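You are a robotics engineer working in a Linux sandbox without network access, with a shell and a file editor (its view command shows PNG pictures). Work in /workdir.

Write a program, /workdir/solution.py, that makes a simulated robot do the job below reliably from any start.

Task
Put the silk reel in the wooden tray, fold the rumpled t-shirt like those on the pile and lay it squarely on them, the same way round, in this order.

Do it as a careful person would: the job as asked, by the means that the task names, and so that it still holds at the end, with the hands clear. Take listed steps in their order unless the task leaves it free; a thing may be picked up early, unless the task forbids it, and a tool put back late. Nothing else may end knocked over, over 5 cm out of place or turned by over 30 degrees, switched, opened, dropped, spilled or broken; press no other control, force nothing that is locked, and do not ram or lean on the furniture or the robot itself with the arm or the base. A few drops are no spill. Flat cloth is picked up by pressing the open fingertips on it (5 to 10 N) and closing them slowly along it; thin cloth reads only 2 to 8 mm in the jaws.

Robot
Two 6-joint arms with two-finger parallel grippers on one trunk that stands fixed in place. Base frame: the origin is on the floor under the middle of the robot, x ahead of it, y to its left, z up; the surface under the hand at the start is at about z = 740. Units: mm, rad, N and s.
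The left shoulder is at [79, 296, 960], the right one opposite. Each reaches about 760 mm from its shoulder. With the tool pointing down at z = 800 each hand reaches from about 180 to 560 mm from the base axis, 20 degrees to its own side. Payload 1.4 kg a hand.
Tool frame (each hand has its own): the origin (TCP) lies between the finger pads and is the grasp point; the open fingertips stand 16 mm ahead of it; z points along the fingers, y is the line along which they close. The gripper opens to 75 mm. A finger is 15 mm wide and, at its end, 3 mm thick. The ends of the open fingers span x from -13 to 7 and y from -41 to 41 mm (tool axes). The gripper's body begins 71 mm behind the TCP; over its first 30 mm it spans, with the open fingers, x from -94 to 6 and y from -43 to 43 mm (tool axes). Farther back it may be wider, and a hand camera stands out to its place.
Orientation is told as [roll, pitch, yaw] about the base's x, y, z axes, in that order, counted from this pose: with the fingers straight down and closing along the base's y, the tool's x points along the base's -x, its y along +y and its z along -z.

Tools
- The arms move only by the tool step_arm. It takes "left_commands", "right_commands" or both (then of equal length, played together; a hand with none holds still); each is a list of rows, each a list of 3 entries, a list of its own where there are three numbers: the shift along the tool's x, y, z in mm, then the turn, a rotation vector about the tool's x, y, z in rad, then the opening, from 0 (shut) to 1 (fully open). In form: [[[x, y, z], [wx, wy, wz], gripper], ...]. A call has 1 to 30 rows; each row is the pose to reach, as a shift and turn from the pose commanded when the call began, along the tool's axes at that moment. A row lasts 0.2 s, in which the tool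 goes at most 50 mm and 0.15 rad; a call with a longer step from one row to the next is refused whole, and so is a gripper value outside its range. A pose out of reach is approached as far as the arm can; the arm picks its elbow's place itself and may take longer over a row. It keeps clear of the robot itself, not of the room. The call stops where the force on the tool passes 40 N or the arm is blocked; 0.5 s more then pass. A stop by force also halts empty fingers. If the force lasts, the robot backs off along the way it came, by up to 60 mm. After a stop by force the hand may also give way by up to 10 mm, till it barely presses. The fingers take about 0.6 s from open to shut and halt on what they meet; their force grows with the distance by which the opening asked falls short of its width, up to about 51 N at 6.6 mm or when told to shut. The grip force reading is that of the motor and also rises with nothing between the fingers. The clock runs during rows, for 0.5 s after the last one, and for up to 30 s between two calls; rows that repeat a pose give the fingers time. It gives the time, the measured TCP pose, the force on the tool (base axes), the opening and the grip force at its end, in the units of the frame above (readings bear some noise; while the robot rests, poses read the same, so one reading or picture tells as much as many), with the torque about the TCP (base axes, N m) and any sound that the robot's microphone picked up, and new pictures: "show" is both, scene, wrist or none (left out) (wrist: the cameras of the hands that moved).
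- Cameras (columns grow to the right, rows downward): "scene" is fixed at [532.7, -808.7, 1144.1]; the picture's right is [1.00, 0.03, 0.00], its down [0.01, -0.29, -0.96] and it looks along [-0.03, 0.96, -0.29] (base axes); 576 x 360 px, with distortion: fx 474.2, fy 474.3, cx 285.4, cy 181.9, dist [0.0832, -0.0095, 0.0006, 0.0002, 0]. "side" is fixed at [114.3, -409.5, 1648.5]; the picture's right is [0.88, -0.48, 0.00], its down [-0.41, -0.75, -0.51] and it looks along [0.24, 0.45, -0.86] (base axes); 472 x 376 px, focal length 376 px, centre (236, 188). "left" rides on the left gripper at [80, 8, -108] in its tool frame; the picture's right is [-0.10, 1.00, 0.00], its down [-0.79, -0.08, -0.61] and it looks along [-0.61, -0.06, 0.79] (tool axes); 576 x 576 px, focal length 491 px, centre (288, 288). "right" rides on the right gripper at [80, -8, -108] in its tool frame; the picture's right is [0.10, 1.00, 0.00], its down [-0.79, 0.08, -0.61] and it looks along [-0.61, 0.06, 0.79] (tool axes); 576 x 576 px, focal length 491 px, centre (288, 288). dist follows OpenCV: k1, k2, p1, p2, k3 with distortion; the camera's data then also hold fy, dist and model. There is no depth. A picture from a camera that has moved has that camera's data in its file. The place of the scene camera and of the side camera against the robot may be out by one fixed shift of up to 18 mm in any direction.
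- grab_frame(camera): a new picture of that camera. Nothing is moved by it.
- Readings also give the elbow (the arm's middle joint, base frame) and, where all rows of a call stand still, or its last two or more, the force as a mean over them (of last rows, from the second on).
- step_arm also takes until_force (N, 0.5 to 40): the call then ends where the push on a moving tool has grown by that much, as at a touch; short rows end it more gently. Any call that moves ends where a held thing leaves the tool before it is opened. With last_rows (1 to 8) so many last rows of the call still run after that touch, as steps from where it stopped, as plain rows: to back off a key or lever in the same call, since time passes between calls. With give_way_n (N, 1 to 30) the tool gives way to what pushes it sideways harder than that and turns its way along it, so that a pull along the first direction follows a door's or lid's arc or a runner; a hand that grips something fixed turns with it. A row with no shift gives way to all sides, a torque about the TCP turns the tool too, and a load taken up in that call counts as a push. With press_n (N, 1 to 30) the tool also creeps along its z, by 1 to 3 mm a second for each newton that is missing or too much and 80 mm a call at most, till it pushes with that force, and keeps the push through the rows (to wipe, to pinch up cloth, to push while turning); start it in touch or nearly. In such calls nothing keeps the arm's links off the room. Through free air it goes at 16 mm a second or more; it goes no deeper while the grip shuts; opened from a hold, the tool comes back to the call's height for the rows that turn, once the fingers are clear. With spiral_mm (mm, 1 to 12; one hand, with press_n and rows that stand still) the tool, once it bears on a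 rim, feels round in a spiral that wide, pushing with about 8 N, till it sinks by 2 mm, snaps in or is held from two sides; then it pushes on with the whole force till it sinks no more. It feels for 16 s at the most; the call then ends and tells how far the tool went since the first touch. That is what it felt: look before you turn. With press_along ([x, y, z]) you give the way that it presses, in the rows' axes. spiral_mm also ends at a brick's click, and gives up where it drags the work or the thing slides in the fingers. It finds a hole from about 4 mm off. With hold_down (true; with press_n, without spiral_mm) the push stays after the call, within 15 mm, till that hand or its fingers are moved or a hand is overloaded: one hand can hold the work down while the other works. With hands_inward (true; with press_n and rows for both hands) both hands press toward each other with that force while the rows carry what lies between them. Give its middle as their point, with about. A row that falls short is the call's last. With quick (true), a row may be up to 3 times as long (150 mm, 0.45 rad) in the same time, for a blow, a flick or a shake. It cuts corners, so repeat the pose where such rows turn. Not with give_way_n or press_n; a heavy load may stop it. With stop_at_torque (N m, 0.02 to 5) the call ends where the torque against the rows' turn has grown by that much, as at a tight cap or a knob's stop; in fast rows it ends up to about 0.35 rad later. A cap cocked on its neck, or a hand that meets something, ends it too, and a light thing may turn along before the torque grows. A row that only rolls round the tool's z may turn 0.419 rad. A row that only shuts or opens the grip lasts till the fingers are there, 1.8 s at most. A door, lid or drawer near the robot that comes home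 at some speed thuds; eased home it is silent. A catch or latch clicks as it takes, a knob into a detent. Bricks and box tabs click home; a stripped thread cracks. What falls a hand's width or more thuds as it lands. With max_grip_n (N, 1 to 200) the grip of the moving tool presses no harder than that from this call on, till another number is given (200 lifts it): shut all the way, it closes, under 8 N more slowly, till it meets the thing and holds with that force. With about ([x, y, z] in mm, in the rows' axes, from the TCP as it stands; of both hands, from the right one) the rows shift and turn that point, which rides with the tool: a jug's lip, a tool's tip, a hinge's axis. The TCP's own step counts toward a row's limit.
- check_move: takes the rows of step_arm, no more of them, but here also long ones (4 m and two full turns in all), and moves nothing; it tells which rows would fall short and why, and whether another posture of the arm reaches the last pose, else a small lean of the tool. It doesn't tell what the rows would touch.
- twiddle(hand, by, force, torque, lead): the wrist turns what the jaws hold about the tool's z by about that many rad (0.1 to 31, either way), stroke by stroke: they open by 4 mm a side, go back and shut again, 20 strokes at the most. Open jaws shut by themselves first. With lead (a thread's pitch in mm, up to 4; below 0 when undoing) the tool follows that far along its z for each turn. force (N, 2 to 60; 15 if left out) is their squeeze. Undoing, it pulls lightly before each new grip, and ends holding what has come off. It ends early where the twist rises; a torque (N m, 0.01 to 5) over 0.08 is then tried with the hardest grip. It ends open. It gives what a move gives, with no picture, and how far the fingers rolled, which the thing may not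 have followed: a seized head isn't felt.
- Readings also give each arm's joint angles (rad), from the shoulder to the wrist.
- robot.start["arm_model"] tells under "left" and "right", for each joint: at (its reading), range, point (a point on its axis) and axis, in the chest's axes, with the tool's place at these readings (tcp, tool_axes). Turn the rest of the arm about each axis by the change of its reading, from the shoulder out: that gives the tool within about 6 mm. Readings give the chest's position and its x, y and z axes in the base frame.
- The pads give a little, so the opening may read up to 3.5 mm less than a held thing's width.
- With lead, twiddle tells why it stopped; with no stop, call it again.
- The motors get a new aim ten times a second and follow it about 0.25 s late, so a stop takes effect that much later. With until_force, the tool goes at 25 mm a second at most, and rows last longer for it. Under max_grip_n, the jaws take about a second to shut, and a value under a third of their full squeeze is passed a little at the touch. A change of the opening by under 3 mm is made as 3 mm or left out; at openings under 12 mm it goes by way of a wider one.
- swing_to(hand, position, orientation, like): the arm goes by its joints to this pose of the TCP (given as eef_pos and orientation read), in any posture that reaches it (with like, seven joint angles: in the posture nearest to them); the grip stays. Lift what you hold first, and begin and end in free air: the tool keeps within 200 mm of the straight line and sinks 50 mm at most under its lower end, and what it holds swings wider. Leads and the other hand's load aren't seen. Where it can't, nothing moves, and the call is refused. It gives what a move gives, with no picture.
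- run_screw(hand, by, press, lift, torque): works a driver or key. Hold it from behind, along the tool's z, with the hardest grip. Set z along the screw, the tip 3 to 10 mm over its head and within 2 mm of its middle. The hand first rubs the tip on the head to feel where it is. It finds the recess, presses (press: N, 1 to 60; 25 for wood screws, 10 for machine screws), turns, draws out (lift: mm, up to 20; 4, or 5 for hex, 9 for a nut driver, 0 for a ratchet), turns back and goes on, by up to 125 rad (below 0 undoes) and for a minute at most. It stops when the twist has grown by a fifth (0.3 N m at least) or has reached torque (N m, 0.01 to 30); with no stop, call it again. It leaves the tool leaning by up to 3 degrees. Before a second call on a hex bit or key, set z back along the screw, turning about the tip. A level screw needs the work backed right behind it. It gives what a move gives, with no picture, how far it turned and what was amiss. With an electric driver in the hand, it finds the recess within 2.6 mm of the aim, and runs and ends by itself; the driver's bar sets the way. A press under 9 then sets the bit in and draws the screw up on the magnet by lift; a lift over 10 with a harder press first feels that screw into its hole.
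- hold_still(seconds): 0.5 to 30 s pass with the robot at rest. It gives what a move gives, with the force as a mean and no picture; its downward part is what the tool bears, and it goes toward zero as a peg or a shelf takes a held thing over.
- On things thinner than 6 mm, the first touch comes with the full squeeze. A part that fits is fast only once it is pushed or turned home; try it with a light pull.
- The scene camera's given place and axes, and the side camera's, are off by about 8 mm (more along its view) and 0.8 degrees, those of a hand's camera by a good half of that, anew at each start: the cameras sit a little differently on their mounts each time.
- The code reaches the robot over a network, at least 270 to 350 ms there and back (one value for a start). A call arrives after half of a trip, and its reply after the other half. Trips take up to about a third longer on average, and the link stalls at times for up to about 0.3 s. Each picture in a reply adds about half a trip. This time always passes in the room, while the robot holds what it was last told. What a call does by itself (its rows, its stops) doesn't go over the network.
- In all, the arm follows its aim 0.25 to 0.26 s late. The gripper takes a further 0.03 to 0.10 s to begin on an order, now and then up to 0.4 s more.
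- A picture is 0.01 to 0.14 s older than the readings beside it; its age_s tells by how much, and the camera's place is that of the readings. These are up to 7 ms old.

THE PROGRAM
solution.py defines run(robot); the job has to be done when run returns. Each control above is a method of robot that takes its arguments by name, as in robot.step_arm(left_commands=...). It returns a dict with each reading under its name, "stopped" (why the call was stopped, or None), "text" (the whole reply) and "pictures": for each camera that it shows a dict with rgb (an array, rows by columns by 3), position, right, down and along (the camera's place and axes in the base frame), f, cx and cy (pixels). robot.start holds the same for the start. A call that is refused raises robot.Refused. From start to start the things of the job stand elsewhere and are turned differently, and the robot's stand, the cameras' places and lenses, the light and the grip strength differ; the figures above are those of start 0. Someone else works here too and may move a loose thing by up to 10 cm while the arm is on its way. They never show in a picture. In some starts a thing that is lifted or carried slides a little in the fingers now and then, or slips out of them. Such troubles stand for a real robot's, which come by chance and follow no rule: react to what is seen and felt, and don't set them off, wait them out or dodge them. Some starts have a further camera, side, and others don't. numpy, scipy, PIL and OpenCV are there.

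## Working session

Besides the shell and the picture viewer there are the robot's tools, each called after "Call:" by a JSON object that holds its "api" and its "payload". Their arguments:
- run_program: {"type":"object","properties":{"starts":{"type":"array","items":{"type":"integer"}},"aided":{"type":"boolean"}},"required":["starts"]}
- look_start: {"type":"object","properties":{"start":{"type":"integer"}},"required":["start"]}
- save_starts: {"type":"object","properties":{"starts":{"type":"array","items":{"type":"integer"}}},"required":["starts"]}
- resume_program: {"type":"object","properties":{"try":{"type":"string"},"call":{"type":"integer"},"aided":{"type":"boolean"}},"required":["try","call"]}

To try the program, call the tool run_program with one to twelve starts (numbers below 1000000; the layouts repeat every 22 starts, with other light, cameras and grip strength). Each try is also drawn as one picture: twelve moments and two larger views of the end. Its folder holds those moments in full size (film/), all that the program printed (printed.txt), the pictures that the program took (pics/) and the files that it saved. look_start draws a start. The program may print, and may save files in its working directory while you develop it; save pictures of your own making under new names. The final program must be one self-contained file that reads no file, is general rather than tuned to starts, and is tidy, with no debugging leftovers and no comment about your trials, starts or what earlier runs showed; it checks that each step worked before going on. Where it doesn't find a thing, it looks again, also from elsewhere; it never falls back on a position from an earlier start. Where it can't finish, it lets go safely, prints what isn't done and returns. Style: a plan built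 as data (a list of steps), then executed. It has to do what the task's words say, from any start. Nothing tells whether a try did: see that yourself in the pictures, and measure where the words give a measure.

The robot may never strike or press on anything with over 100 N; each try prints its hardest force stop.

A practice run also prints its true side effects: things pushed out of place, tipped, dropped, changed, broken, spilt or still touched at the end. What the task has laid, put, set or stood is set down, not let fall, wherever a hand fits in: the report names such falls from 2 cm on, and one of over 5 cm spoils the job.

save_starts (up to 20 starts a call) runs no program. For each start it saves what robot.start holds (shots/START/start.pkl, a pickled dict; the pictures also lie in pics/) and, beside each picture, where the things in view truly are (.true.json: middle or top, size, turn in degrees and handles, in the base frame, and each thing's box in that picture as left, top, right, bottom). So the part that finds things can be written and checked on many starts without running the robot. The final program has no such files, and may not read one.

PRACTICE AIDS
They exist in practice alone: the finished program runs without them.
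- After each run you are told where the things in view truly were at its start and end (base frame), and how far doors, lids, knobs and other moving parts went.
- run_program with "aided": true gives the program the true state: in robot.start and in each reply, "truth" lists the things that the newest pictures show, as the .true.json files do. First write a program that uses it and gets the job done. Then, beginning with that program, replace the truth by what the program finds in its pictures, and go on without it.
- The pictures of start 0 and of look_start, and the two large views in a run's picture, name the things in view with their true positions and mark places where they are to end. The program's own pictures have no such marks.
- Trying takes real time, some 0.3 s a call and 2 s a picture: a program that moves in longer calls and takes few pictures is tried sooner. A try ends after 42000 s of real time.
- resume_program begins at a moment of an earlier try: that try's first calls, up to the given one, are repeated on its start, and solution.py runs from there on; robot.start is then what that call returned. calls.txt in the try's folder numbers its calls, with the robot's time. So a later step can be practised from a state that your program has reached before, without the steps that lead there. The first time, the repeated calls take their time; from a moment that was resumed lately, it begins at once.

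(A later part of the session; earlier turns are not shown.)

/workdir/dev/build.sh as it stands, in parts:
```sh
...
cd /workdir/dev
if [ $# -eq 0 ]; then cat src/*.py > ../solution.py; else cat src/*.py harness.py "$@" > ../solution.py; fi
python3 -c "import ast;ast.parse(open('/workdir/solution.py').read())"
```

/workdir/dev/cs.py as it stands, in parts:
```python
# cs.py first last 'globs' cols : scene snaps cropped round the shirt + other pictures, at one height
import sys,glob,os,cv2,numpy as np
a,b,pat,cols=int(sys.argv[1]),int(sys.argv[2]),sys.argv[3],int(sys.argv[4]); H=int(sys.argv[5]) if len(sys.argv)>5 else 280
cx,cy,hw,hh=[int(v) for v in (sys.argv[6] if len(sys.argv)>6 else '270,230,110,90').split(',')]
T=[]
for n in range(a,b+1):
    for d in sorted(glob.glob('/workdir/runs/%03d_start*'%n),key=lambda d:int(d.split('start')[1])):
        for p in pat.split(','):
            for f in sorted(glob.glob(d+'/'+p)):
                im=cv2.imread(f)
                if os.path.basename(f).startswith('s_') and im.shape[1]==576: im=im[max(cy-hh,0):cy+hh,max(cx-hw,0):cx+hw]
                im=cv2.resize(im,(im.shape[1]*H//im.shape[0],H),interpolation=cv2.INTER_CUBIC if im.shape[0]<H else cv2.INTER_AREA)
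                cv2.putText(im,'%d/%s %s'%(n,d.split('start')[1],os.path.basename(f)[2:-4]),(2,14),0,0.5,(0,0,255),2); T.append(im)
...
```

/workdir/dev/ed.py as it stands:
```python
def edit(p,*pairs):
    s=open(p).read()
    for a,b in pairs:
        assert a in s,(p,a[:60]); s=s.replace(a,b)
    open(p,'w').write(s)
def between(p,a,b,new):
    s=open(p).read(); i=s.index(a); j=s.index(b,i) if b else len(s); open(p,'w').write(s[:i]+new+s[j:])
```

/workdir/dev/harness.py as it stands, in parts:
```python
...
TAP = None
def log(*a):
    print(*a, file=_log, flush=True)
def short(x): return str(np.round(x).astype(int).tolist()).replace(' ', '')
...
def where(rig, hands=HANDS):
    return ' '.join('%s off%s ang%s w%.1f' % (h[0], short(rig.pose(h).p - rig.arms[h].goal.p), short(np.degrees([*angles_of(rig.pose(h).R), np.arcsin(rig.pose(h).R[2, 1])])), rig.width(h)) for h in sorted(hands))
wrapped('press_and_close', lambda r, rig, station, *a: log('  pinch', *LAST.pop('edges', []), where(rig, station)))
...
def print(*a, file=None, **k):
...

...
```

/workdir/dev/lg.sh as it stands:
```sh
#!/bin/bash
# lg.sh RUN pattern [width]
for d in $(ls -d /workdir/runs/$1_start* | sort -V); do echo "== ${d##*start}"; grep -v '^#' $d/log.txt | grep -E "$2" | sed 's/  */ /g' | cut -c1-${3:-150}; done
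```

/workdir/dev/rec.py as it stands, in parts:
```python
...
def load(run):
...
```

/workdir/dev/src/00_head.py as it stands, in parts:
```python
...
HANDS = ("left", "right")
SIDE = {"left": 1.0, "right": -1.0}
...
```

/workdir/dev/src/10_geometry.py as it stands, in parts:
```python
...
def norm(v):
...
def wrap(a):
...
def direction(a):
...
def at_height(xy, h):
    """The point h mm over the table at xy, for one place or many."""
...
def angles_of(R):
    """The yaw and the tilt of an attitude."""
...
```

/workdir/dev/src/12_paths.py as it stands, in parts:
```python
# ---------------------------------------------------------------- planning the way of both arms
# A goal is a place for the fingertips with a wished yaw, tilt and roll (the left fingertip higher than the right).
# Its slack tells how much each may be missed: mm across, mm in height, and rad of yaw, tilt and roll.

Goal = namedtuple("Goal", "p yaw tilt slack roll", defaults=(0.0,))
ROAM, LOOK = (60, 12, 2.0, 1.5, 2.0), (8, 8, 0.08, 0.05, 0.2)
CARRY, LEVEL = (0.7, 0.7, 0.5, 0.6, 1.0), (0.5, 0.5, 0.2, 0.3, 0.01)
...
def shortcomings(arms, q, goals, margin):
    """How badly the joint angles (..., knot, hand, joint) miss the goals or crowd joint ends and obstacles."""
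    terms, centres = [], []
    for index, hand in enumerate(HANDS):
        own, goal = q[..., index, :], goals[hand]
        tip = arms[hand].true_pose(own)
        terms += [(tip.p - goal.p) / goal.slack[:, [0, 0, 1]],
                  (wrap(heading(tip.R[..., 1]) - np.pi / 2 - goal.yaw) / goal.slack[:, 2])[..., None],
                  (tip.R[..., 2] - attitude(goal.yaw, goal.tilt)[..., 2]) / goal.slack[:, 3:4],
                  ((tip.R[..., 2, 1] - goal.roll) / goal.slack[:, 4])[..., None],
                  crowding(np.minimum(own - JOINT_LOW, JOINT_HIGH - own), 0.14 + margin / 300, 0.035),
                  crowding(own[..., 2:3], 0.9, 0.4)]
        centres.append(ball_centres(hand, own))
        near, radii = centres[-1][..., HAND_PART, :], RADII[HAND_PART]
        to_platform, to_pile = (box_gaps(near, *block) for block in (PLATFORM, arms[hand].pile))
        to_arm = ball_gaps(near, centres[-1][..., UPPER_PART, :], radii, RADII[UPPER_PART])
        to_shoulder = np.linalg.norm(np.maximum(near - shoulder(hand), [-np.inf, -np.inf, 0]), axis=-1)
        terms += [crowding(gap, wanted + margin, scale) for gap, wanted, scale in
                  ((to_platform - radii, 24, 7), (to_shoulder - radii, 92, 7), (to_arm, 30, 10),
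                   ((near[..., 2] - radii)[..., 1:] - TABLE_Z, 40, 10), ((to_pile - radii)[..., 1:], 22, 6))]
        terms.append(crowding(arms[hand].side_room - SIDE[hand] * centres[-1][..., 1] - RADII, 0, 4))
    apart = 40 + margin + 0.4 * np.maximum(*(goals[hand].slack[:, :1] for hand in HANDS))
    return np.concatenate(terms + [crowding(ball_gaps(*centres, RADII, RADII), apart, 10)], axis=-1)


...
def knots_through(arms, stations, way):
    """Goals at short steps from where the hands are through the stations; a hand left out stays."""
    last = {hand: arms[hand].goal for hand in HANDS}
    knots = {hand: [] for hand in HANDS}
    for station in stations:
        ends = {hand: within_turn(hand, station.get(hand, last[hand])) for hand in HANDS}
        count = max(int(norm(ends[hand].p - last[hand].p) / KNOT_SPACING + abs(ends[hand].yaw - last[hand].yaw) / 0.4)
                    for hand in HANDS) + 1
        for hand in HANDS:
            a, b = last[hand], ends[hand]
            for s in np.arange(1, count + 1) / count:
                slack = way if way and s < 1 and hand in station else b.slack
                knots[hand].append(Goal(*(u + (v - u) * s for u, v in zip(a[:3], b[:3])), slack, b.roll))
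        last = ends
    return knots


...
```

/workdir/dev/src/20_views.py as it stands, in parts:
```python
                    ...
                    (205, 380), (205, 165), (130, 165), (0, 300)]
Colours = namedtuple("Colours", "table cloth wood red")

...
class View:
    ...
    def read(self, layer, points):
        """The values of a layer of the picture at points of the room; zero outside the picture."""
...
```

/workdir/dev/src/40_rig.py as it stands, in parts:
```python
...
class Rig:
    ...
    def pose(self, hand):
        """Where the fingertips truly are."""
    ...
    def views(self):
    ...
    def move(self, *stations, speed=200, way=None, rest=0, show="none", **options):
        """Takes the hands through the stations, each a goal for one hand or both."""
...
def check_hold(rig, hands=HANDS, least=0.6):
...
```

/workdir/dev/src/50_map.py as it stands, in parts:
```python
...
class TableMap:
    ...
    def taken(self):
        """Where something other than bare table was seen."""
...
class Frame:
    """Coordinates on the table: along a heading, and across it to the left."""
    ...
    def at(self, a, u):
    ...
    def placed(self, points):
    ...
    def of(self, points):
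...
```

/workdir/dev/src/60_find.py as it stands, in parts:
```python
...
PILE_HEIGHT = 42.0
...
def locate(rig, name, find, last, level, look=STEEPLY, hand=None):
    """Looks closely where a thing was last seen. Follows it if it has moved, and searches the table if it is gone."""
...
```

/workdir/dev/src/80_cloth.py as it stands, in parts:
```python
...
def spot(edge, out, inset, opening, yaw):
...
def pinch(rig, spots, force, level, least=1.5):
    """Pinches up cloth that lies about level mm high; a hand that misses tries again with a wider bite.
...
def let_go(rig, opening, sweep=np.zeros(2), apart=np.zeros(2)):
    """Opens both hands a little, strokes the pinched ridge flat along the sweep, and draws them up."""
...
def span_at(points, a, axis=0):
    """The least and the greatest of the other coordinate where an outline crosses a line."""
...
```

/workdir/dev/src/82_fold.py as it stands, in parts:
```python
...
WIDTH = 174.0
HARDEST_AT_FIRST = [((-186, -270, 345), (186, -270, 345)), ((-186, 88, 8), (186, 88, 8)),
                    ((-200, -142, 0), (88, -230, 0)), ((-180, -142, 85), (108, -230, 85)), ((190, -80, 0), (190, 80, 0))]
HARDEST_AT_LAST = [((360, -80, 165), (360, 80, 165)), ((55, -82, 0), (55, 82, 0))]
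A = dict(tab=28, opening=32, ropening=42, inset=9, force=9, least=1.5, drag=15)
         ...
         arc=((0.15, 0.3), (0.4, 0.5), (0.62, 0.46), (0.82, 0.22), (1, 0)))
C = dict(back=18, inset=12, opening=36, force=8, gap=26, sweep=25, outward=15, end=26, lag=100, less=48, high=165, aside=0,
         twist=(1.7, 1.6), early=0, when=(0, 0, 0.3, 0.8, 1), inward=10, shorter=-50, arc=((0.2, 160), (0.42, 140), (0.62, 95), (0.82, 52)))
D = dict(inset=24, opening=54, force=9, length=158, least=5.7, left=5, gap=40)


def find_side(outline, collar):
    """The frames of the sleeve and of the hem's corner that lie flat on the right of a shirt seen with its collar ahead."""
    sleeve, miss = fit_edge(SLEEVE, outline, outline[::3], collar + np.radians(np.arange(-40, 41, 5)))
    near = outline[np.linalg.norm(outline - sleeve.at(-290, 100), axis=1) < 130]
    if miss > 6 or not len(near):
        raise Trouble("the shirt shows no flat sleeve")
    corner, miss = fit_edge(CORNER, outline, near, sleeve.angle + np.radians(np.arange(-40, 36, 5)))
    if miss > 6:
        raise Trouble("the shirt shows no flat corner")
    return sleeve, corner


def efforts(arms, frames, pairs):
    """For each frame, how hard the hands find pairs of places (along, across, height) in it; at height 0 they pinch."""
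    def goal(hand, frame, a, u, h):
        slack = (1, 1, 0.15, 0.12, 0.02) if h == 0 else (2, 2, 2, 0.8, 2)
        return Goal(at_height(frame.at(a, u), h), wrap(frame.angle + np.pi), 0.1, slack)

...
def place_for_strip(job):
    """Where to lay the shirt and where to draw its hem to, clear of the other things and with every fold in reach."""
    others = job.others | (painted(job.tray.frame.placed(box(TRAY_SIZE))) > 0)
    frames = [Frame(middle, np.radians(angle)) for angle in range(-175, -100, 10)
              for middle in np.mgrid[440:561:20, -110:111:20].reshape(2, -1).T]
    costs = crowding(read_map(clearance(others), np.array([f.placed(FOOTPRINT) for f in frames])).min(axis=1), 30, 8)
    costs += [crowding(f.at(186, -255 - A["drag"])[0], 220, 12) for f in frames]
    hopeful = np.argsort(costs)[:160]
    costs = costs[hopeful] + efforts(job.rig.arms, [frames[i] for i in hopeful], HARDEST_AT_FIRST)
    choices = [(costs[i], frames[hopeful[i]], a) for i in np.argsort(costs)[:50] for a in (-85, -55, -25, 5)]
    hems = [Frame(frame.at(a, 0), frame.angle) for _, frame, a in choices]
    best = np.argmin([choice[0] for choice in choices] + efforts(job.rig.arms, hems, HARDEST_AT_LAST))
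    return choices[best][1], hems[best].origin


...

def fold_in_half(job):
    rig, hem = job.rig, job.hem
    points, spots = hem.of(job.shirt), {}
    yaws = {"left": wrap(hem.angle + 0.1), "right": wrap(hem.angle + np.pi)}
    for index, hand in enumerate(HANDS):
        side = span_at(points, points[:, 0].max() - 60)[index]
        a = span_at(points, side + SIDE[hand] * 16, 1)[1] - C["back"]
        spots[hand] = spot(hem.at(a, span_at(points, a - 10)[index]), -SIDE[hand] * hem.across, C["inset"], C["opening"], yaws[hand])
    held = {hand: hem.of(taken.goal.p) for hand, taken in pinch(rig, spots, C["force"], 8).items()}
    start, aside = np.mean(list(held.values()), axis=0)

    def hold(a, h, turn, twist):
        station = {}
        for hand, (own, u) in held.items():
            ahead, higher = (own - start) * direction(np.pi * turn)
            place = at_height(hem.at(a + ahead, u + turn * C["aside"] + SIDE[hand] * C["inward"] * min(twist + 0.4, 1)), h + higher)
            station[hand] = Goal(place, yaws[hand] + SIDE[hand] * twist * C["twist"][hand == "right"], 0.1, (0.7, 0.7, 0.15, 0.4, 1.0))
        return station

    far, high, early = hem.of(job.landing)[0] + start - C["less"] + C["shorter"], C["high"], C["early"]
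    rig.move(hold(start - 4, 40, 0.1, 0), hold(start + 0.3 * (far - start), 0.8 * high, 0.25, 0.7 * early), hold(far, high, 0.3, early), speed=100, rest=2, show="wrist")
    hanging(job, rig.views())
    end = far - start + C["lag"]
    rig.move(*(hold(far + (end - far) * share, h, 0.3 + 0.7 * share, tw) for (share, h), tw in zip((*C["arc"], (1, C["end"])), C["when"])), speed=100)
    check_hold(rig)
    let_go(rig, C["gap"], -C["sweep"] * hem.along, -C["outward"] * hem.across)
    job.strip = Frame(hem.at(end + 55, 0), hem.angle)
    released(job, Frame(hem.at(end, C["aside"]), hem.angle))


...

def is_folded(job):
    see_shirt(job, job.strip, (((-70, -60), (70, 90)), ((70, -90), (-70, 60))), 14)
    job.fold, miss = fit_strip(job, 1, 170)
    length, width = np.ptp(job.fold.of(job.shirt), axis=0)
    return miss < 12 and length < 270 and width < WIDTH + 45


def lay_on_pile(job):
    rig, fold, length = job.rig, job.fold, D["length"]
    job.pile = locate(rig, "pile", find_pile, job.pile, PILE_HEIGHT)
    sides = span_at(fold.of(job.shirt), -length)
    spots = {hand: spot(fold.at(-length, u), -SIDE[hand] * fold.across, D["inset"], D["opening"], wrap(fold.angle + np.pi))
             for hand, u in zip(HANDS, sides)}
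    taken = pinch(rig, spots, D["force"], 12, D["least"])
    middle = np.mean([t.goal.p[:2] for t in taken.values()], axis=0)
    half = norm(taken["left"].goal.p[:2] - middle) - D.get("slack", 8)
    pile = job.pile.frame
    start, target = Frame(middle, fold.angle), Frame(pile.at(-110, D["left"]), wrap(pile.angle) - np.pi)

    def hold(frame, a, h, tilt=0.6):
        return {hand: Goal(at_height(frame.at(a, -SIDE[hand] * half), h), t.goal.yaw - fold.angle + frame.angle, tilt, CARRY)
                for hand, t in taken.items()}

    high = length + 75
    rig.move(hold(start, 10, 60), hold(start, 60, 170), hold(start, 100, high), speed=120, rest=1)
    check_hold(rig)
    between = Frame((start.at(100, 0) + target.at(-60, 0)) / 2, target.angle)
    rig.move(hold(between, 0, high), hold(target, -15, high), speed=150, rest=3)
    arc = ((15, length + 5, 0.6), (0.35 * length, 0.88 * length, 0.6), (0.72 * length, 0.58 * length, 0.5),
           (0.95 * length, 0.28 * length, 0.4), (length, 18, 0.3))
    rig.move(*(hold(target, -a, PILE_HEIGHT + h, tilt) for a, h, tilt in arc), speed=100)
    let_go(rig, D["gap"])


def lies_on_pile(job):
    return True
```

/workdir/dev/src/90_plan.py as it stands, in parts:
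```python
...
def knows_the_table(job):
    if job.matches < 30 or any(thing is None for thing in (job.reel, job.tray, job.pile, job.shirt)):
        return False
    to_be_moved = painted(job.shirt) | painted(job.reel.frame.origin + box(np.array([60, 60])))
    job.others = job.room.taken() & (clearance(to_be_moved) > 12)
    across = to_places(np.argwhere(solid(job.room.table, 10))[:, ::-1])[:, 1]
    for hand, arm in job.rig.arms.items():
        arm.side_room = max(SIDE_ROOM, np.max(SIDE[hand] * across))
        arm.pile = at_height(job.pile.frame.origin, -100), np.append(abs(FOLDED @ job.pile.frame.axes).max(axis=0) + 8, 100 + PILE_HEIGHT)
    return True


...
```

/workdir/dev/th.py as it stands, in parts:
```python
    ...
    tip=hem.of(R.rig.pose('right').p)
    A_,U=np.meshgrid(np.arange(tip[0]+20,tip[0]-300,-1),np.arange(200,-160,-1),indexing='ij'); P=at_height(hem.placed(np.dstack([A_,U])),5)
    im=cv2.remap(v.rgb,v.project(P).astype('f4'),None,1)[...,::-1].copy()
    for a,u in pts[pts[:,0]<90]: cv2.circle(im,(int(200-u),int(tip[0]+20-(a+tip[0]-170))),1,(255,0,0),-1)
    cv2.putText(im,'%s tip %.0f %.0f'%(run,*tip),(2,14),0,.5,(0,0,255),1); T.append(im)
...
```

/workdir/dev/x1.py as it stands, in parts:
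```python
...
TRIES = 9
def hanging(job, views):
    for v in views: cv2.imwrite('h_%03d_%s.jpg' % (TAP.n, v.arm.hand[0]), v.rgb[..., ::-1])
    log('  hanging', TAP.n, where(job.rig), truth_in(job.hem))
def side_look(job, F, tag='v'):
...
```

View /workdir/dev/t.png

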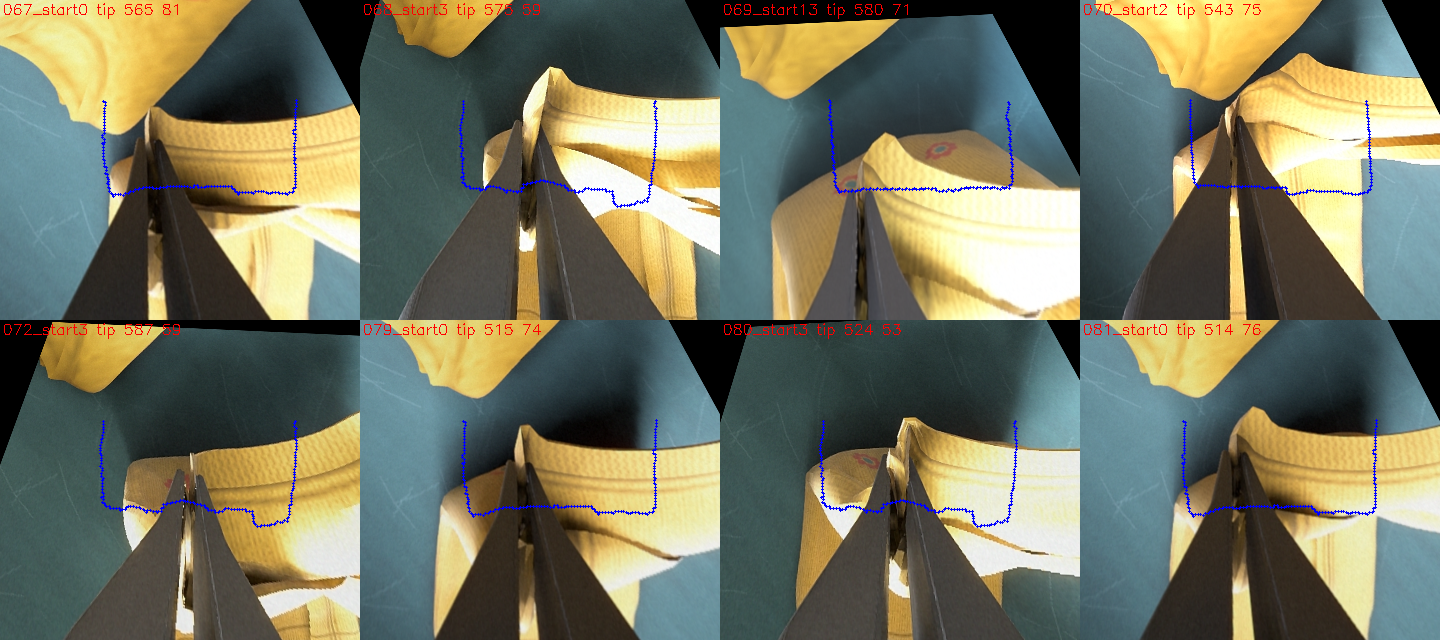

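```bash
cd /workdir/dev && python3 - <<'E'
from ed import *
between('src/82_fold.py','def fold_in_half','def is_folded','''def drift(view, hem, sides):
    """How far to the left of its frame the strip's end lies, as seen past the shut fingers."""
    mask = np.ones(view.rgb.shape[:2], np.uint8)
    cv2.fillPoly(mask, [np.array(SHUT_FINGERS)], 0)
    across, shifts = np.arange(-200, 201), np.arange(-80, 81)
    band = hem.placed(np.stack(np.meshgrid(np.arange(15, 70, 3), across), axis=-1))
    table = np.cumsum(view.read(view.colours.table * mask, at_height(band, 5)).mean(axis=1))

    def bare(low, high):
        return np.interp(shifts + high, across, table) - np.interp(shifts + low, across, table)

    return shifts[np.argmax(bare(sides[0] - 15, sides[1] + 15) - 2 * bare(*sides) - 0.02 * abs(shifts - 10))]


def fold_in_half(job):
    rig, hem = job.rig, job.hem
    points, spots = hem.of(job.shirt), {}
    yaws = {"left": wrap(hem.angle + 0.1), "right": wrap(hem.angle + np.pi)}
    for index, hand in enumerate(HANDS):
        side = span_at(points, points[:, 0].max() - 60)[index]
        a = span_at(points, side + SIDE[hand] * 16, 1)[1] - C["back"]
        spots[hand] = spot(hem.at(a, span_at(points, a - 10)[index]), -SIDE[hand] * hem.across, C["inset"], C["opening"], yaws[hand])
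    held = {hand: hem.of(taken.goal.p) for hand, taken in pinch(rig, spots, C["force"], 8).items()}
    start, middle = np.mean(list(held.values()), axis=0)
    pitch = {hand: angles_of(rig.pose(hand).R)[1] for hand in HANDS}

    def hold(a, h, turn, aside=0.0, twist=0.0):
        station = {}
        for hand, (own, u) in held.items():
            ahead, higher = (own - start) * direction(np.pi * turn)
            place = at_height(hem.at(a + ahead, u + aside + SIDE[hand] * C["inward"] * min(twist + 0.4, 1)), h + higher)
            station[hand] = Goal(place, yaws[hand] + SIDE[hand] * twist * C["twist"], 0.1, (0.7, 0.7, 0.15, 0.4, 1.0))
        return station

    landing, high = hem.of(job.landing)[0], C["high"]
    far, end = landing + start - C["less"], landing + C["lag"]
    rig.move(hold(start - 4, 40, 0.1), hold(start + 0.3 * (far - start), 0.8 * high, 0.25), hold(far, high, 0.3),
             speed=100, rest=2, show="wrist")
    check_hold(rig)
    sides = span_at(points, 45)
    aside = drift(rig.views()[1], Frame(hem.at(landing - 30, 0), hem.angle), sides) + np.mean(sides) - middle + C["aside"]
    hanging(job, rig.views(), aside)
    rig.move(*(hold(far + (end - far) * share, h, 0.3 + 0.7 * share, aside * min(0.3 + share, 1), twist)
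               for share, h, twist in C["arc"]), speed=100)
    check_hold(rig)
    let_go(rig, C["gap"], -C["sweep"] * hem.along, -C["outward"] * hem.across)
    job.strip = Frame(hem.at(end + 55, middle + aside), hem.angle)


''')
between('src/82_fold.py','C = dict','D = dict','''C = dict(back=18, inset=12, opening=36, force=8, gap=24, sweep=42, outward=12, lag=52, less=48, high=165, aside=0, twist=1.65, inward=10,
         arc=((0.2, 160, 0), (0.42, 140, 0), (0.62, 95, 0), (0.82, 55, 0.1), (0.97, 36, 0.9), (1, 24, 1)))
''')
edit('src/82_fold.py',
('''    def goal(hand, frame, a, u, h):
''','''    def goal(hand, frame, a, u, h, turn=np.pi):
'''),('wrap(frame.angle + np.pi), 0.1, slack)','wrap(frame.angle + turn), 0.1, slack)'),
('((190, -80, 0), (190, 80, 0))]','((170, -80, 0, 0.1), (170, 80, 0))]'),
('[((360, -80, 165), (360, 80, 165)), ((55, -82, 0), (55, 82, 0))]','[((360, -80, 165, 0.1), (360, 80, 165)), ((25, -75, 0), (25, 75, 0))]'),
('(-85, -55, -25, 5)','(-85, -60, -35, -10)'),
('length < 270 and width < WIDTH + 45','length < 275 and width < WIDTH + 70'))
edit('src/20_views.py',('Colours = namedtuple','SHUT_FINGERS = [(270, 215), (325, 215), (475, 470), (575, 470), (575, 575), (0, 575), (0, 470), (125, 470)]\nColours = namedtuple'))
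edit('x1.py',('def hanging(job, views):','def hanging(job, views, aside):'),("log('  hanging', TAP.n,","log('  hanging', TAP.n, 'aside %.0f' % aside,"))
s=open('th.py').read()
s=s.replace("    for a,u in pts[pts[:,0]<90]: cv2.circle(im,(int(200-u),int(tip[0]+20-(a+tip[0]-170))),1,(255,0,0),-1)",
"""    land=hem.of(st['landing'])[0]-50*(n>75); d=drift(v,Frame(hem.at(land-30,0),hem.angle),span_at(pts,45)); print(run,d,land,span_at(pts,45))
    for a,u in pts[pts[:,0]<90]: cv2.circle(im,(int(200-u-d),int(tip[0]-130-(a+land-30))),1,(255,0,0),-1)""").replace("np.arange(tip[0]+20,tip[0]-300,-1)","np.arange(tip[0]-130,tip[0]-400,-1)")
open('th.py','w').write(s)
E
python3 th.py
```

```text
067_start0 72 215.73633693153926 (np.float64(-95.06847776667554), np.float64(97.42731479937224))
068_start3 74 226.98312203860814 (np.float64(-95.44842261379867), np.float64(99.08101448897185))
069_start13 58 225.37727043043438 (np.float64(-91.2455035072817), np.float64(88.99788782328274))
070_start2 80 193.9209959121225 (np.float64(-89.66727869915988), np.float64(88.78907896832047))
072_start3 63 226.98312203860814 (np.float64(-95.44842261379867), np.float64(99.08101448897185))
079_start0 58 165.73633693153926 (np.float64(-95.06847776667554), np.float64(97.42731479937224))
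080_start3 60 176.98312203860814 (np.float64(-95.44842261379867), np.float64(99.08101448897185))
081_start0 70 165.73633693153926 (np.float64(-95.06847776667554), np.float64(97.42731479937224))
```

View /workdir/dev/t.png

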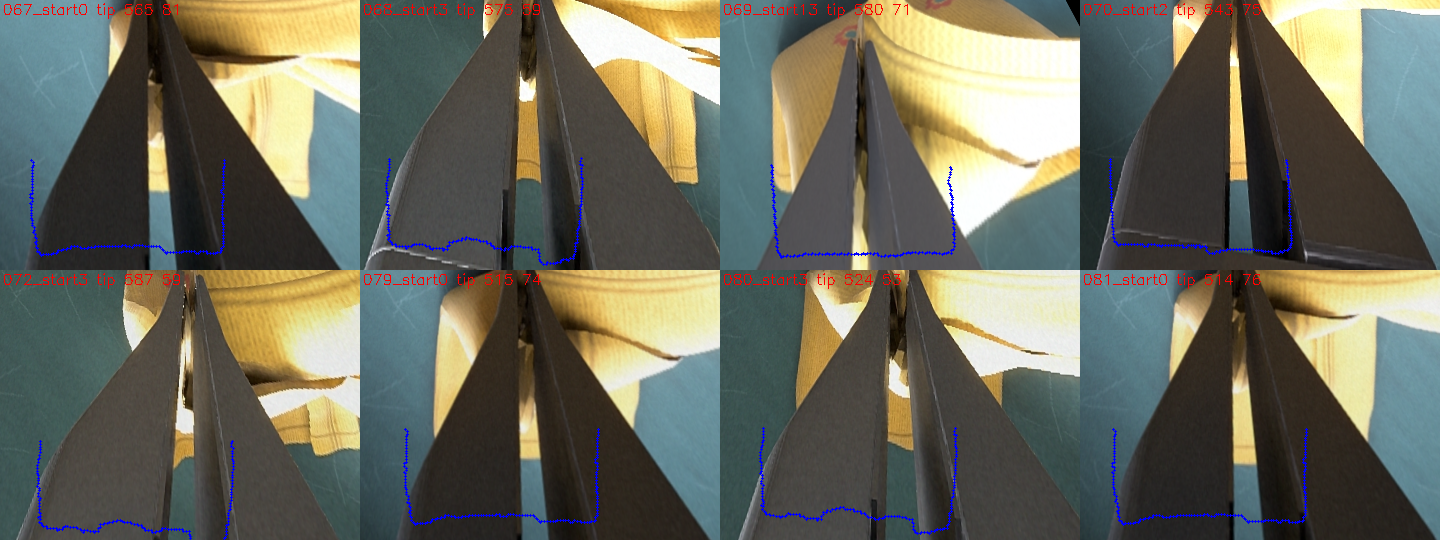

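```bash
cd /workdir/dev && python3 - <<'E'
from ed import *
edit('src/82_fold.py',('hem.at(landing - 30, 0)','hem.at(landing, 0)'),('lag=52, less=48','lag=19, less=81'),
('[((360, -80, 165, 0.1), (360, 80, 165)), ((25, -75, 0), (25, 75, 0))]','[((330, -80, 165, 0.1), (330, 80, 165)), ((30, -78, 0), (30, 78, 0))]'),
('(-85, -60, -35, -10)','(-70, -45, -20, 5)'))
edit('th.py',('land-30','land+33'))
E
python3 th.py
```

```text
067_start0 -15 215.73633693153926 (np.float64(-95.06847776667554), np.float64(97.42731479937224))
068_start3 -42 226.98312203860814 (np.float64(-95.44842261379867), np.float64(99.08101448897185))
069_start13 59 225.37727043043438 (np.float64(-91.2455035072817), np.float64(88.99788782328274))
070_start2 4 193.9209959121225 (np.float64(-89.66727869915988), np.float64(88.78907896832047))
072_start3 20 226.98312203860814 (np.float64(-95.44842261379867), np.float64(99.08101448897185))
079_start0 33 165.73633693153926 (np.float64(-95.06847776667554), np.float64(97.42731479937224))
080_start3 26 176.98312203860814 (np.float64(-95.44842261379867), np.float64(99.08101448897185))
081_start0 0 165.73633693153926 (np.float64(-95.06847776667554), np.float64(97.42731479937224))
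```

View /workdir/dev/t.png

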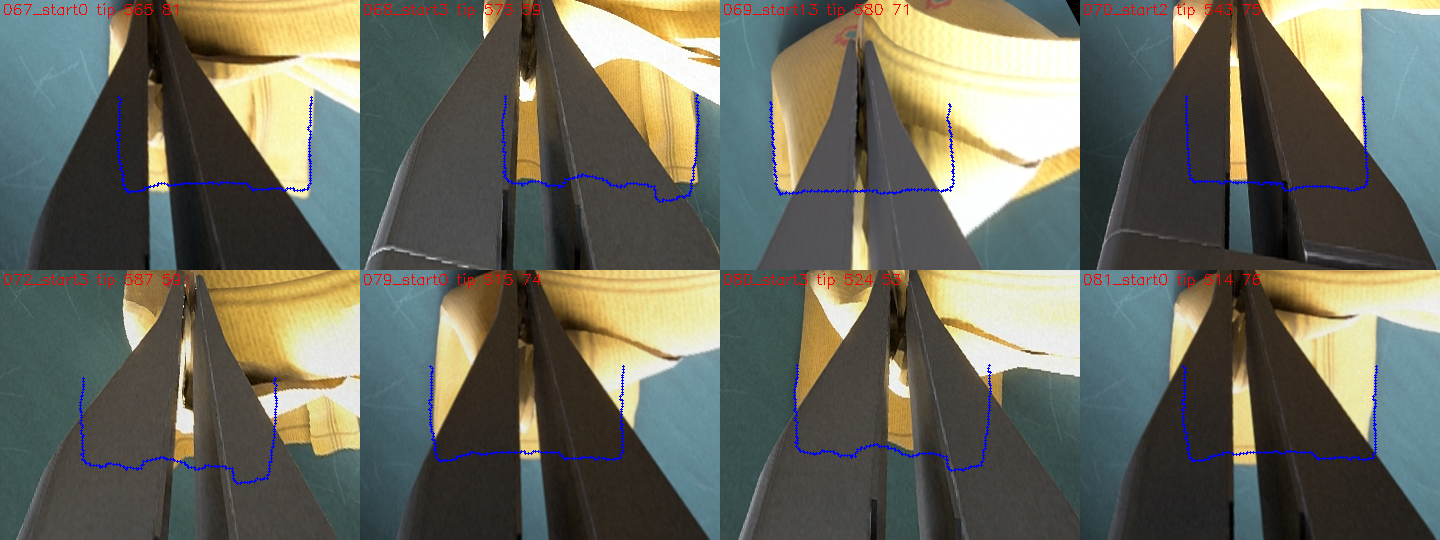

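```bash
cd /workdir/dev && python3 - <<'E'
from ed import *
between('src/82_fold.py','def drift','def fold_in_half','''def drift(view, hem, sides):
    """How far to the left of its frame the strip's end lies, as seen past the shut fingers."""
    past_fingers = cv2.fillPoly(np.ones(view.rgb.shape[:2], np.uint8), [np.array(SHUT_FINGERS)], 0)
    shifts = np.arange(-80, 81)

    def seen(layer, u):
        band = hem.placed(np.stack(np.meshgrid(np.arange(10, 115, 3), u + shifts), axis=-1))
        return view.read(layer * past_fingers, at_height(band, 5))

    edges = sum(seen(view.colours.cloth, side - out * gap) * seen(view.colours.table, side + out * gap)
                for side, out in zip(sides, (-1, 1)) for gap in (3, 6, 10, 15, 20))
    return shifts[np.argmax(edges.mean(axis=1) - 0.002 * abs(shifts - 10))]


''')
E
python3 th.py | cut -c1-20
```

```text
067_start0 -17 215.7
068_start3 -41 226.9
069_start13 60 225.3
070_start2 7 193.920
072_start3 -65 226.9
079_start0 29 165.73
080_start3 25 176.98
081_start0 0 165.736
```

```bash
cd /workdir/dev && ./lg.sh 066 ' end |down|  pile' 220 | grep -v '^==' | tail -32 | cut -c1-220; python3 cs.py 66 66 'o_999*' 7 260; python3 - <<'E'
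import pickle
from rec import load
R=load('066_start9'); t=[r[2]['truth'] for r in R if r[2].get('truth')][-1]
for x in t:
    if 'shirt' in x['name']: print(x)
E
```

```text
 pile [334,-268] 2 true [338,-267,771]
 down l off[-2,-2,4] ang[4,26,-14] w7.5 r off[2,1,-2] ang[2,21,6] w7.5
 end sides [191,161,199,199] top 90 TRUE [[70,73],[50,-30],[5,25],[20,10],[91,-21]] box [[62,103],[-98,86],[-81,-112],[115,-80]] pile [0,0]
 down l off[-2,-5,4] ang[-109,10,40] w2.8 r off[5,5,2] ang[-78,1,-1] w1.8
 pile [349,-215] 3 true [338,-217,771]
 down l off[-2,-14,8] ang[6,25,-13] w9.0 r off[-1,6,-1] ang[3,21,9] w6.6
 end sides [167,161,187,183] top 97 TRUE [[63,79],[-30,1],[-34,-34],[26,0],[51,-23]] box [[64,93],[-97,99],[-80,-87],[102,-70]] pile [0,0]
 down l off[0,-10,9] ang[-98,25,42] w3.6 r off[4,4,1] ang[-85,1,0] w3.4
 pile [323,-275] 2 true [338,-267,771]
 down l off[3,-6,5] ang[4,26,-15] w6.0 r off[-2,3,-1] ang[2,21,8] w8.3
 end sides [148,179,187,177] top 112 TRUE [[71,35],[51,-45],[-13,28],[-62,14],[66,22]] box [[61,87],[-116,58],[-69,-123],[95,-57]] pile [0,0]
 down l off[-2,-9,5] ang[-95,29,48] w4.0 r off[6,3,3] ang[-86,0,1] w2.7
 down l off[-5,-6,-2] ang[-118,3,36] w2.5 r off[5,5,0] ang[-81,2,-1] w2.3
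 down l off[-1,-3,2] ang[-107,19,44] w4.2 r off[0,2,0] ang[-87,2,-1] w2.3
 pile [344,-420] 2 true [338,-417,771]
 down l off[-10,-7,6] ang[3,47,-48] w7.8 r off[-2,9,-2] ang[5,23,3] w7.5
 end sides [185,197,196,192] top 90 TRUE [[72,48],[61,-8],[17,33],[45,-12],[109,23]] box [[92,113],[-103,82],[-75,-112],[113,-71]] pile [0,0]
 down l off[-6,-2,0] ang[-112,4,34] w3.5 r off[1,4,2] ang[-83,1,0] w1.8
 pile [336,-222] 2 true [338,-217,771]
 down l off[-1,-8,3] ang[5,26,-15] w6.8 r off[0,5,1] ang[2,20,11] w5.3
 end sides [176,195,197,169] top 98 TRUE [[92,56],[25,-45],[3,31],[20,-4],[102,23]] box [[90,99],[-104,75],[-66,-118],[98,-77]] pile [0,0]
 down l off[-4,-2,1] ang[-122,6,38] w1.9 r off[0,4,1] ang[-99,1,1] w2.7
 down l off[-4,-5,-1] ang[-105,21,44] w2.6 r off[2,3,2] ang[-88,1,-1] w2.6
 pile [345,-363] 3 true [338,-367,771]
 down l off[-4,-2,3] ang[4,38,-30] w4.9 r off[-1,2,-1] ang[4,22,2] w4.9
 end sides [161,187,175,215] top 95 TRUE [[49,50],[-64,83],[-42,-49],[42,34],[107,-14]] box [[88,78],[-99,79],[-98,-96],[116,-81]] pile [0,0]
 down l off[-4,-7,6] ang[-75,45,44] w2.2 r off[9,4,5] ang[-88,1,2] w2.9
 down l off[-6,-4,-4] ang[-112,2,33] w2.2 r off[3,4,3] ang[-81,1,1] w2.4
 pile [384,-219] 2 true [388,-217,771]
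 down l off[-2,-4,4] ang[6,28,-13] w6.2 r off[0,5,0] ang[1,21,8] w6.8
 end sides [142,215,190,194] top 94 TRUE [[89,52],[41,-29],[4,40],[-21,0],[95,32]] box [[103,83],[-112,70],[-77,-117],[108,-59]] pile [0,0]
 down l off[-4,-3,-1] ang[-112,20,46] w3.0 r off[2,3,1] ang[-98,2,-1] w3.4
7
{'name': 'rumpled t-shirt', 'centre': [339.0, -415.0, 796.0], 'corners': [[430.0, -304.0, 795.0], [235.0, -335.0, 799.0], [263.0, -529.0, 793.0], [451.0, -488.0, 780.0]], 'top_z': 830.0, 'own_corners': [[410.0, -369.0, 795.0], [399.0, -425.0, 789.0], [355.0, -384.0, 801.0], [383.0, -429.0, 790.0]], 'lies_open': 0.28, 'neck': [447.0, -394.0, 783.0]}
{'name': 'folded yellow t-shirt', 'centre': [338.0, -417.0, 771.0], 'size': [189.0, 229.0, 21.0], 'yaw': -89.0, 'tilt': 0, 'foot_top_z': [761.0, 782.0]}
{'name': 'folded yellow t-shirt', 'centre': [349.0, -424.0, 750.0], 'size': [189.0, 229.0, 21.0], 'yaw': -91.0, 'tilt': 0, 'foot_top_z': [738.0, 762.0]}
```

View /workdir/dev/t.png

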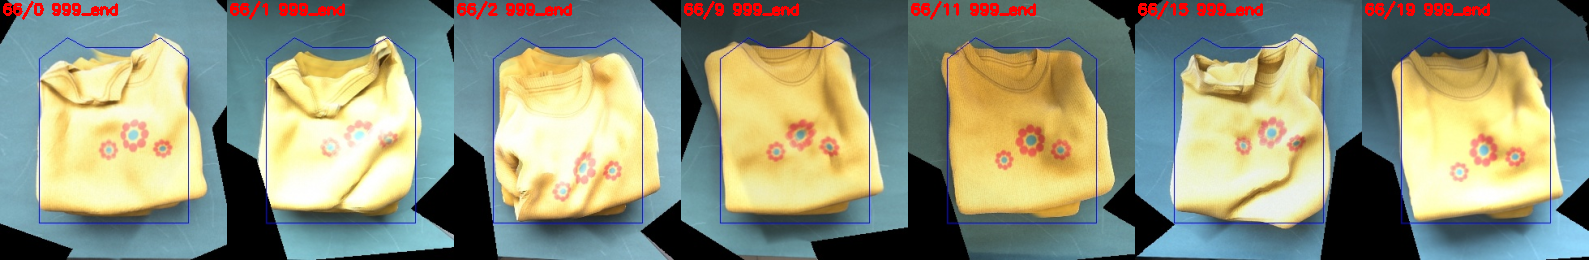

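```bash
cd /workdir/dev && python3 - <<'E'
from ed import *
edit('src/12_paths.py',
('''# Its slack tells how much each may be missed: mm across, mm in height, and rad of yaw, tilt and roll.
''','''# Its slack tells how much each may be missed: mm across, mm in height, and rad of yaw, tilt and roll.
# With a point (in tool axes, from the fingertips), the place is meant for that point.
'''),
('"p yaw tilt slack roll", defaults=(0.0,))','"p yaw tilt slack point", defaults=(np.zeros(3),))'),
('[(tip.p - goal.p) / goal.slack','[(tip.p + (tip.R @ goal.point[..., None])[..., 0] - goal.p) / goal.slack'),
('((tip.R[..., 2, 1] - goal.roll) / goal.slack[:, 4])[..., None]','tip.R[..., 2, 1:2] / goal.slack[:, 4:]'),
('''                knots[hand].append(Goal(*(u + (v - u) * s for u, v in zip(a[:3], b[:3])), slack, b.roll))''',
'''                p, yaw, tilt, point = (u + (v - u) * s for u, v in zip((*a[:3], a.point), (*b[:3], b.point)))
                knots[hand].append(Goal(p, yaw, tilt, slack, point))'''),
('with a wished yaw, tilt and roll (the left fingertip higher than the right).','with a wished yaw and tilt, and both fingertips level (no roll).'))
between('src/82_fold.py','def lay_on_pile','def lies_on_pile','''def lay_on_pile(job):
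    rig, fold, length, ridge = job.rig, job.fold, D["length"], D["ridge"]
    job.pile = locate(rig, "pile", find_pile, job.pile, PILE_HEIGHT)
    sides = span_at(fold.of(job.shirt), -length)
    spots = {hand: spot(fold.at(-length, u), -SIDE[hand] * fold.across, D["inset"], D["opening"], wrap(fold.angle + np.pi))
             for hand, u in zip(HANDS, sides)}
    taken = pinch(rig, spots, D["force"], 12, D["least"])
    middle = np.mean([t.goal.p[:2] for t in taken.values()], axis=0)
    half = norm(taken["left"].goal.p[:2] - middle) - D["slack"]
    leaves = {hand: np.append(ridge * fold.along, 0) @ rig.pose(hand).R for hand in HANDS}
    pile = job.pile.frame
    start, target = Frame(middle, fold.angle), Frame(pile.at(D["edge"], D["left"]), wrap(pile.angle) - np.pi + D["turn"])

    def hold(frame, a, h, tilt=0.6, share=1.0):
        return {hand: Goal(at_height(frame.at(a, -SIDE[hand] * half), h), frame.angle + np.pi, tilt, CARRY, share * leaves[hand])
                for hand in HANDS}

    free = length - ridge
    high = free + 80
    rig.move(hold(start, 30, 60, 0.3), hold(start, 80, 160, 0.4), hold(start, 110, high), speed=120, rest=1)
    check_hold(rig)
    between = Frame((start.at(110, 0) + target.at(-60, 0)) / 2, target.angle)
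    rig.move(hold(between, 0, high), hold(target, 0, high), speed=150, rest=3)
    rig.move(*(hold(target, -a * free, PILE_HEIGHT + h * free, tilt) for a, h, tilt in D["arc"]),
             hold(target, -length - D["pull"], PILE_HEIGHT + D["end"], 0.3, 0), speed=100)
    let_go(rig, D["gap"], D["sweep"] * pile.along, D["apart"] * pile.across)


''')
between('src/82_fold.py','D = dict','def find_side','''D = dict(inset=24, opening=54, force=9, length=158, least=5.7, left=0, gap=40, ridge=22, slack=8, edge=-114, turn=0, pull=4, end=18,
         sweep=0, apart=0, arc=((0.02, 1.12, 0.6), (0.15, 0.92, 0.6), (0.42, 0.7, 0.55), (0.72, 0.45, 0.5), (0.95, 0.24, 0.4)))


''')
edit('src/82_fold.py',('frame.angle + np.pi, tilt, CARRY, share','wrap(frame.angle + np.pi), tilt, CARRY, share'))
edit('src/90_plan.py',('100 + PILE_HEIGHT)','100 + PILE_HEIGHT + 15)'))
edit('harness.py',("short(rig.pose(h).p - rig.arms[h].goal.p)","short(rig.pose(h).p + rig.pose(h).R @ rig.arms[h].goal.point - rig.arms[h].goal.p)"))
s=open('x1.py').read()
s=s[:s.index('PLANS = ')]+'''PLANS = {None: ("SRABCD", ""), **{s: ("SRABCD", "D.update(apart=18)") for s in (1,3,9,13,17,20)}}
'''
open('x1.py','w').write(s)
E
grep -n 'roll' src/*.py | head; ./build.sh x1.py && timeout 500 python3 fake.py 9 2>&1 | tail -5; grep -v '^#' /tmp/dry_start9/log.txt | tail -22 | cut -c1-170
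```

```text
src/12_paths.py:3:# A goal is a place for the fingertips with a wished yaw and tilt, and both fingertips level (no roll).
src/12_paths.py:4:# Its slack tells how much each may be missed: mm across, mm in height, and rad of yaw, tilt and roll.
  hold l off[2,2,-2] ang[-102,-11,22] w6.2 r off[0,4,-1] ang[-44,-13,21] w6.2
  down l off[1,1,-4] ang[-117,7,39] w6.2 r off[3,-3,-4] ang[-93,2,1] w6.2
  seen 5 area 98 a -56..313 [-216,-79] [-279,40] [-305,58] [-259,55] sides [225,367,290,321] top 54 TRUE [[52,-268],[307,-241],[301,55],[-61,-192],[37,26]]
B t 0.0
  pinch l off[-19,5,-30] ang[55,3,4] w6.2 r off[-9,-15,-27] ang[55,2,0] w6.2
  hold l off[1,-1,-4] ang[55,13,-11] w6.2 r off[3,-2,-4] ang[53,11,-4] w6.2
   JUMP 1.46 [8, 1, 4] 9
  seen 5 area 95 a -54..310 [-223,-86] [-284,30] [-311,46] [-266,44] sides [225,367,290,321] top 54 TRUE [[52,-274],[306,-246],[301,49],[-61,-197],[37,20]]
  fit 0 [-221,0] miss 1.9
C t 0.0
  pinch l off[-17,16,-37] ang[-120,4,-5] w6.2 r off[-20,-2,-30] ang[58,3,4] w6.2
  hold l off[-3,-2,5] ang[-122,15,22] w6.2 r off[-3,0,3] ang[53,17,8] w6.2
  hanging 121 aside 11 l off[-3,-2,5] ang[-122,15,22] w6.2 r off[-3,0,3] ang[53,17,8] w6.2 sides [225,367,290,321] top 54 TRUE [[273,-274],[527,-247],[522,49],[160,-197],
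  hold l off[-1,1,-4] ang[-23,14,-24] w6.2 r off[-3,1,-9] ang[-36,-4,33] w6.2
  seen 6 area 91 a -107..252 [-235,-102] [-295,14] [-322,30] [-277,25] sides [225,367,290,321] top 54 TRUE [[-2,-285],[252,-257],[247,38],[-115,-208],[-17,10]]
  fit -1 [110,-1] miss 1.8
D t 0.0
   pile [338,-417] 0  true [338,-417,771]
  pinch l off[-16,22,-47] ang[62,-14,5] w6.2 r off[-49,-26,-63] ang[46,19,4] w6.2
  hold l off[0,-1,9] ang[54,12,-22] w6.2 r off[-3,-2,4] ang[52,34,7] w6.2
  down l off[2,0,-4] ang[2,48,-48] w6.2 r off[3,-1,-2] ang[1,23,0] w6.2
  end sides [225,367,290,321] top 54 TRUE [[-48,538],[-171,314],[74,149],[80,587],[202,382]] box [[69,592],[-171,314],[63,143],[219,424]] pile [0,0]
```

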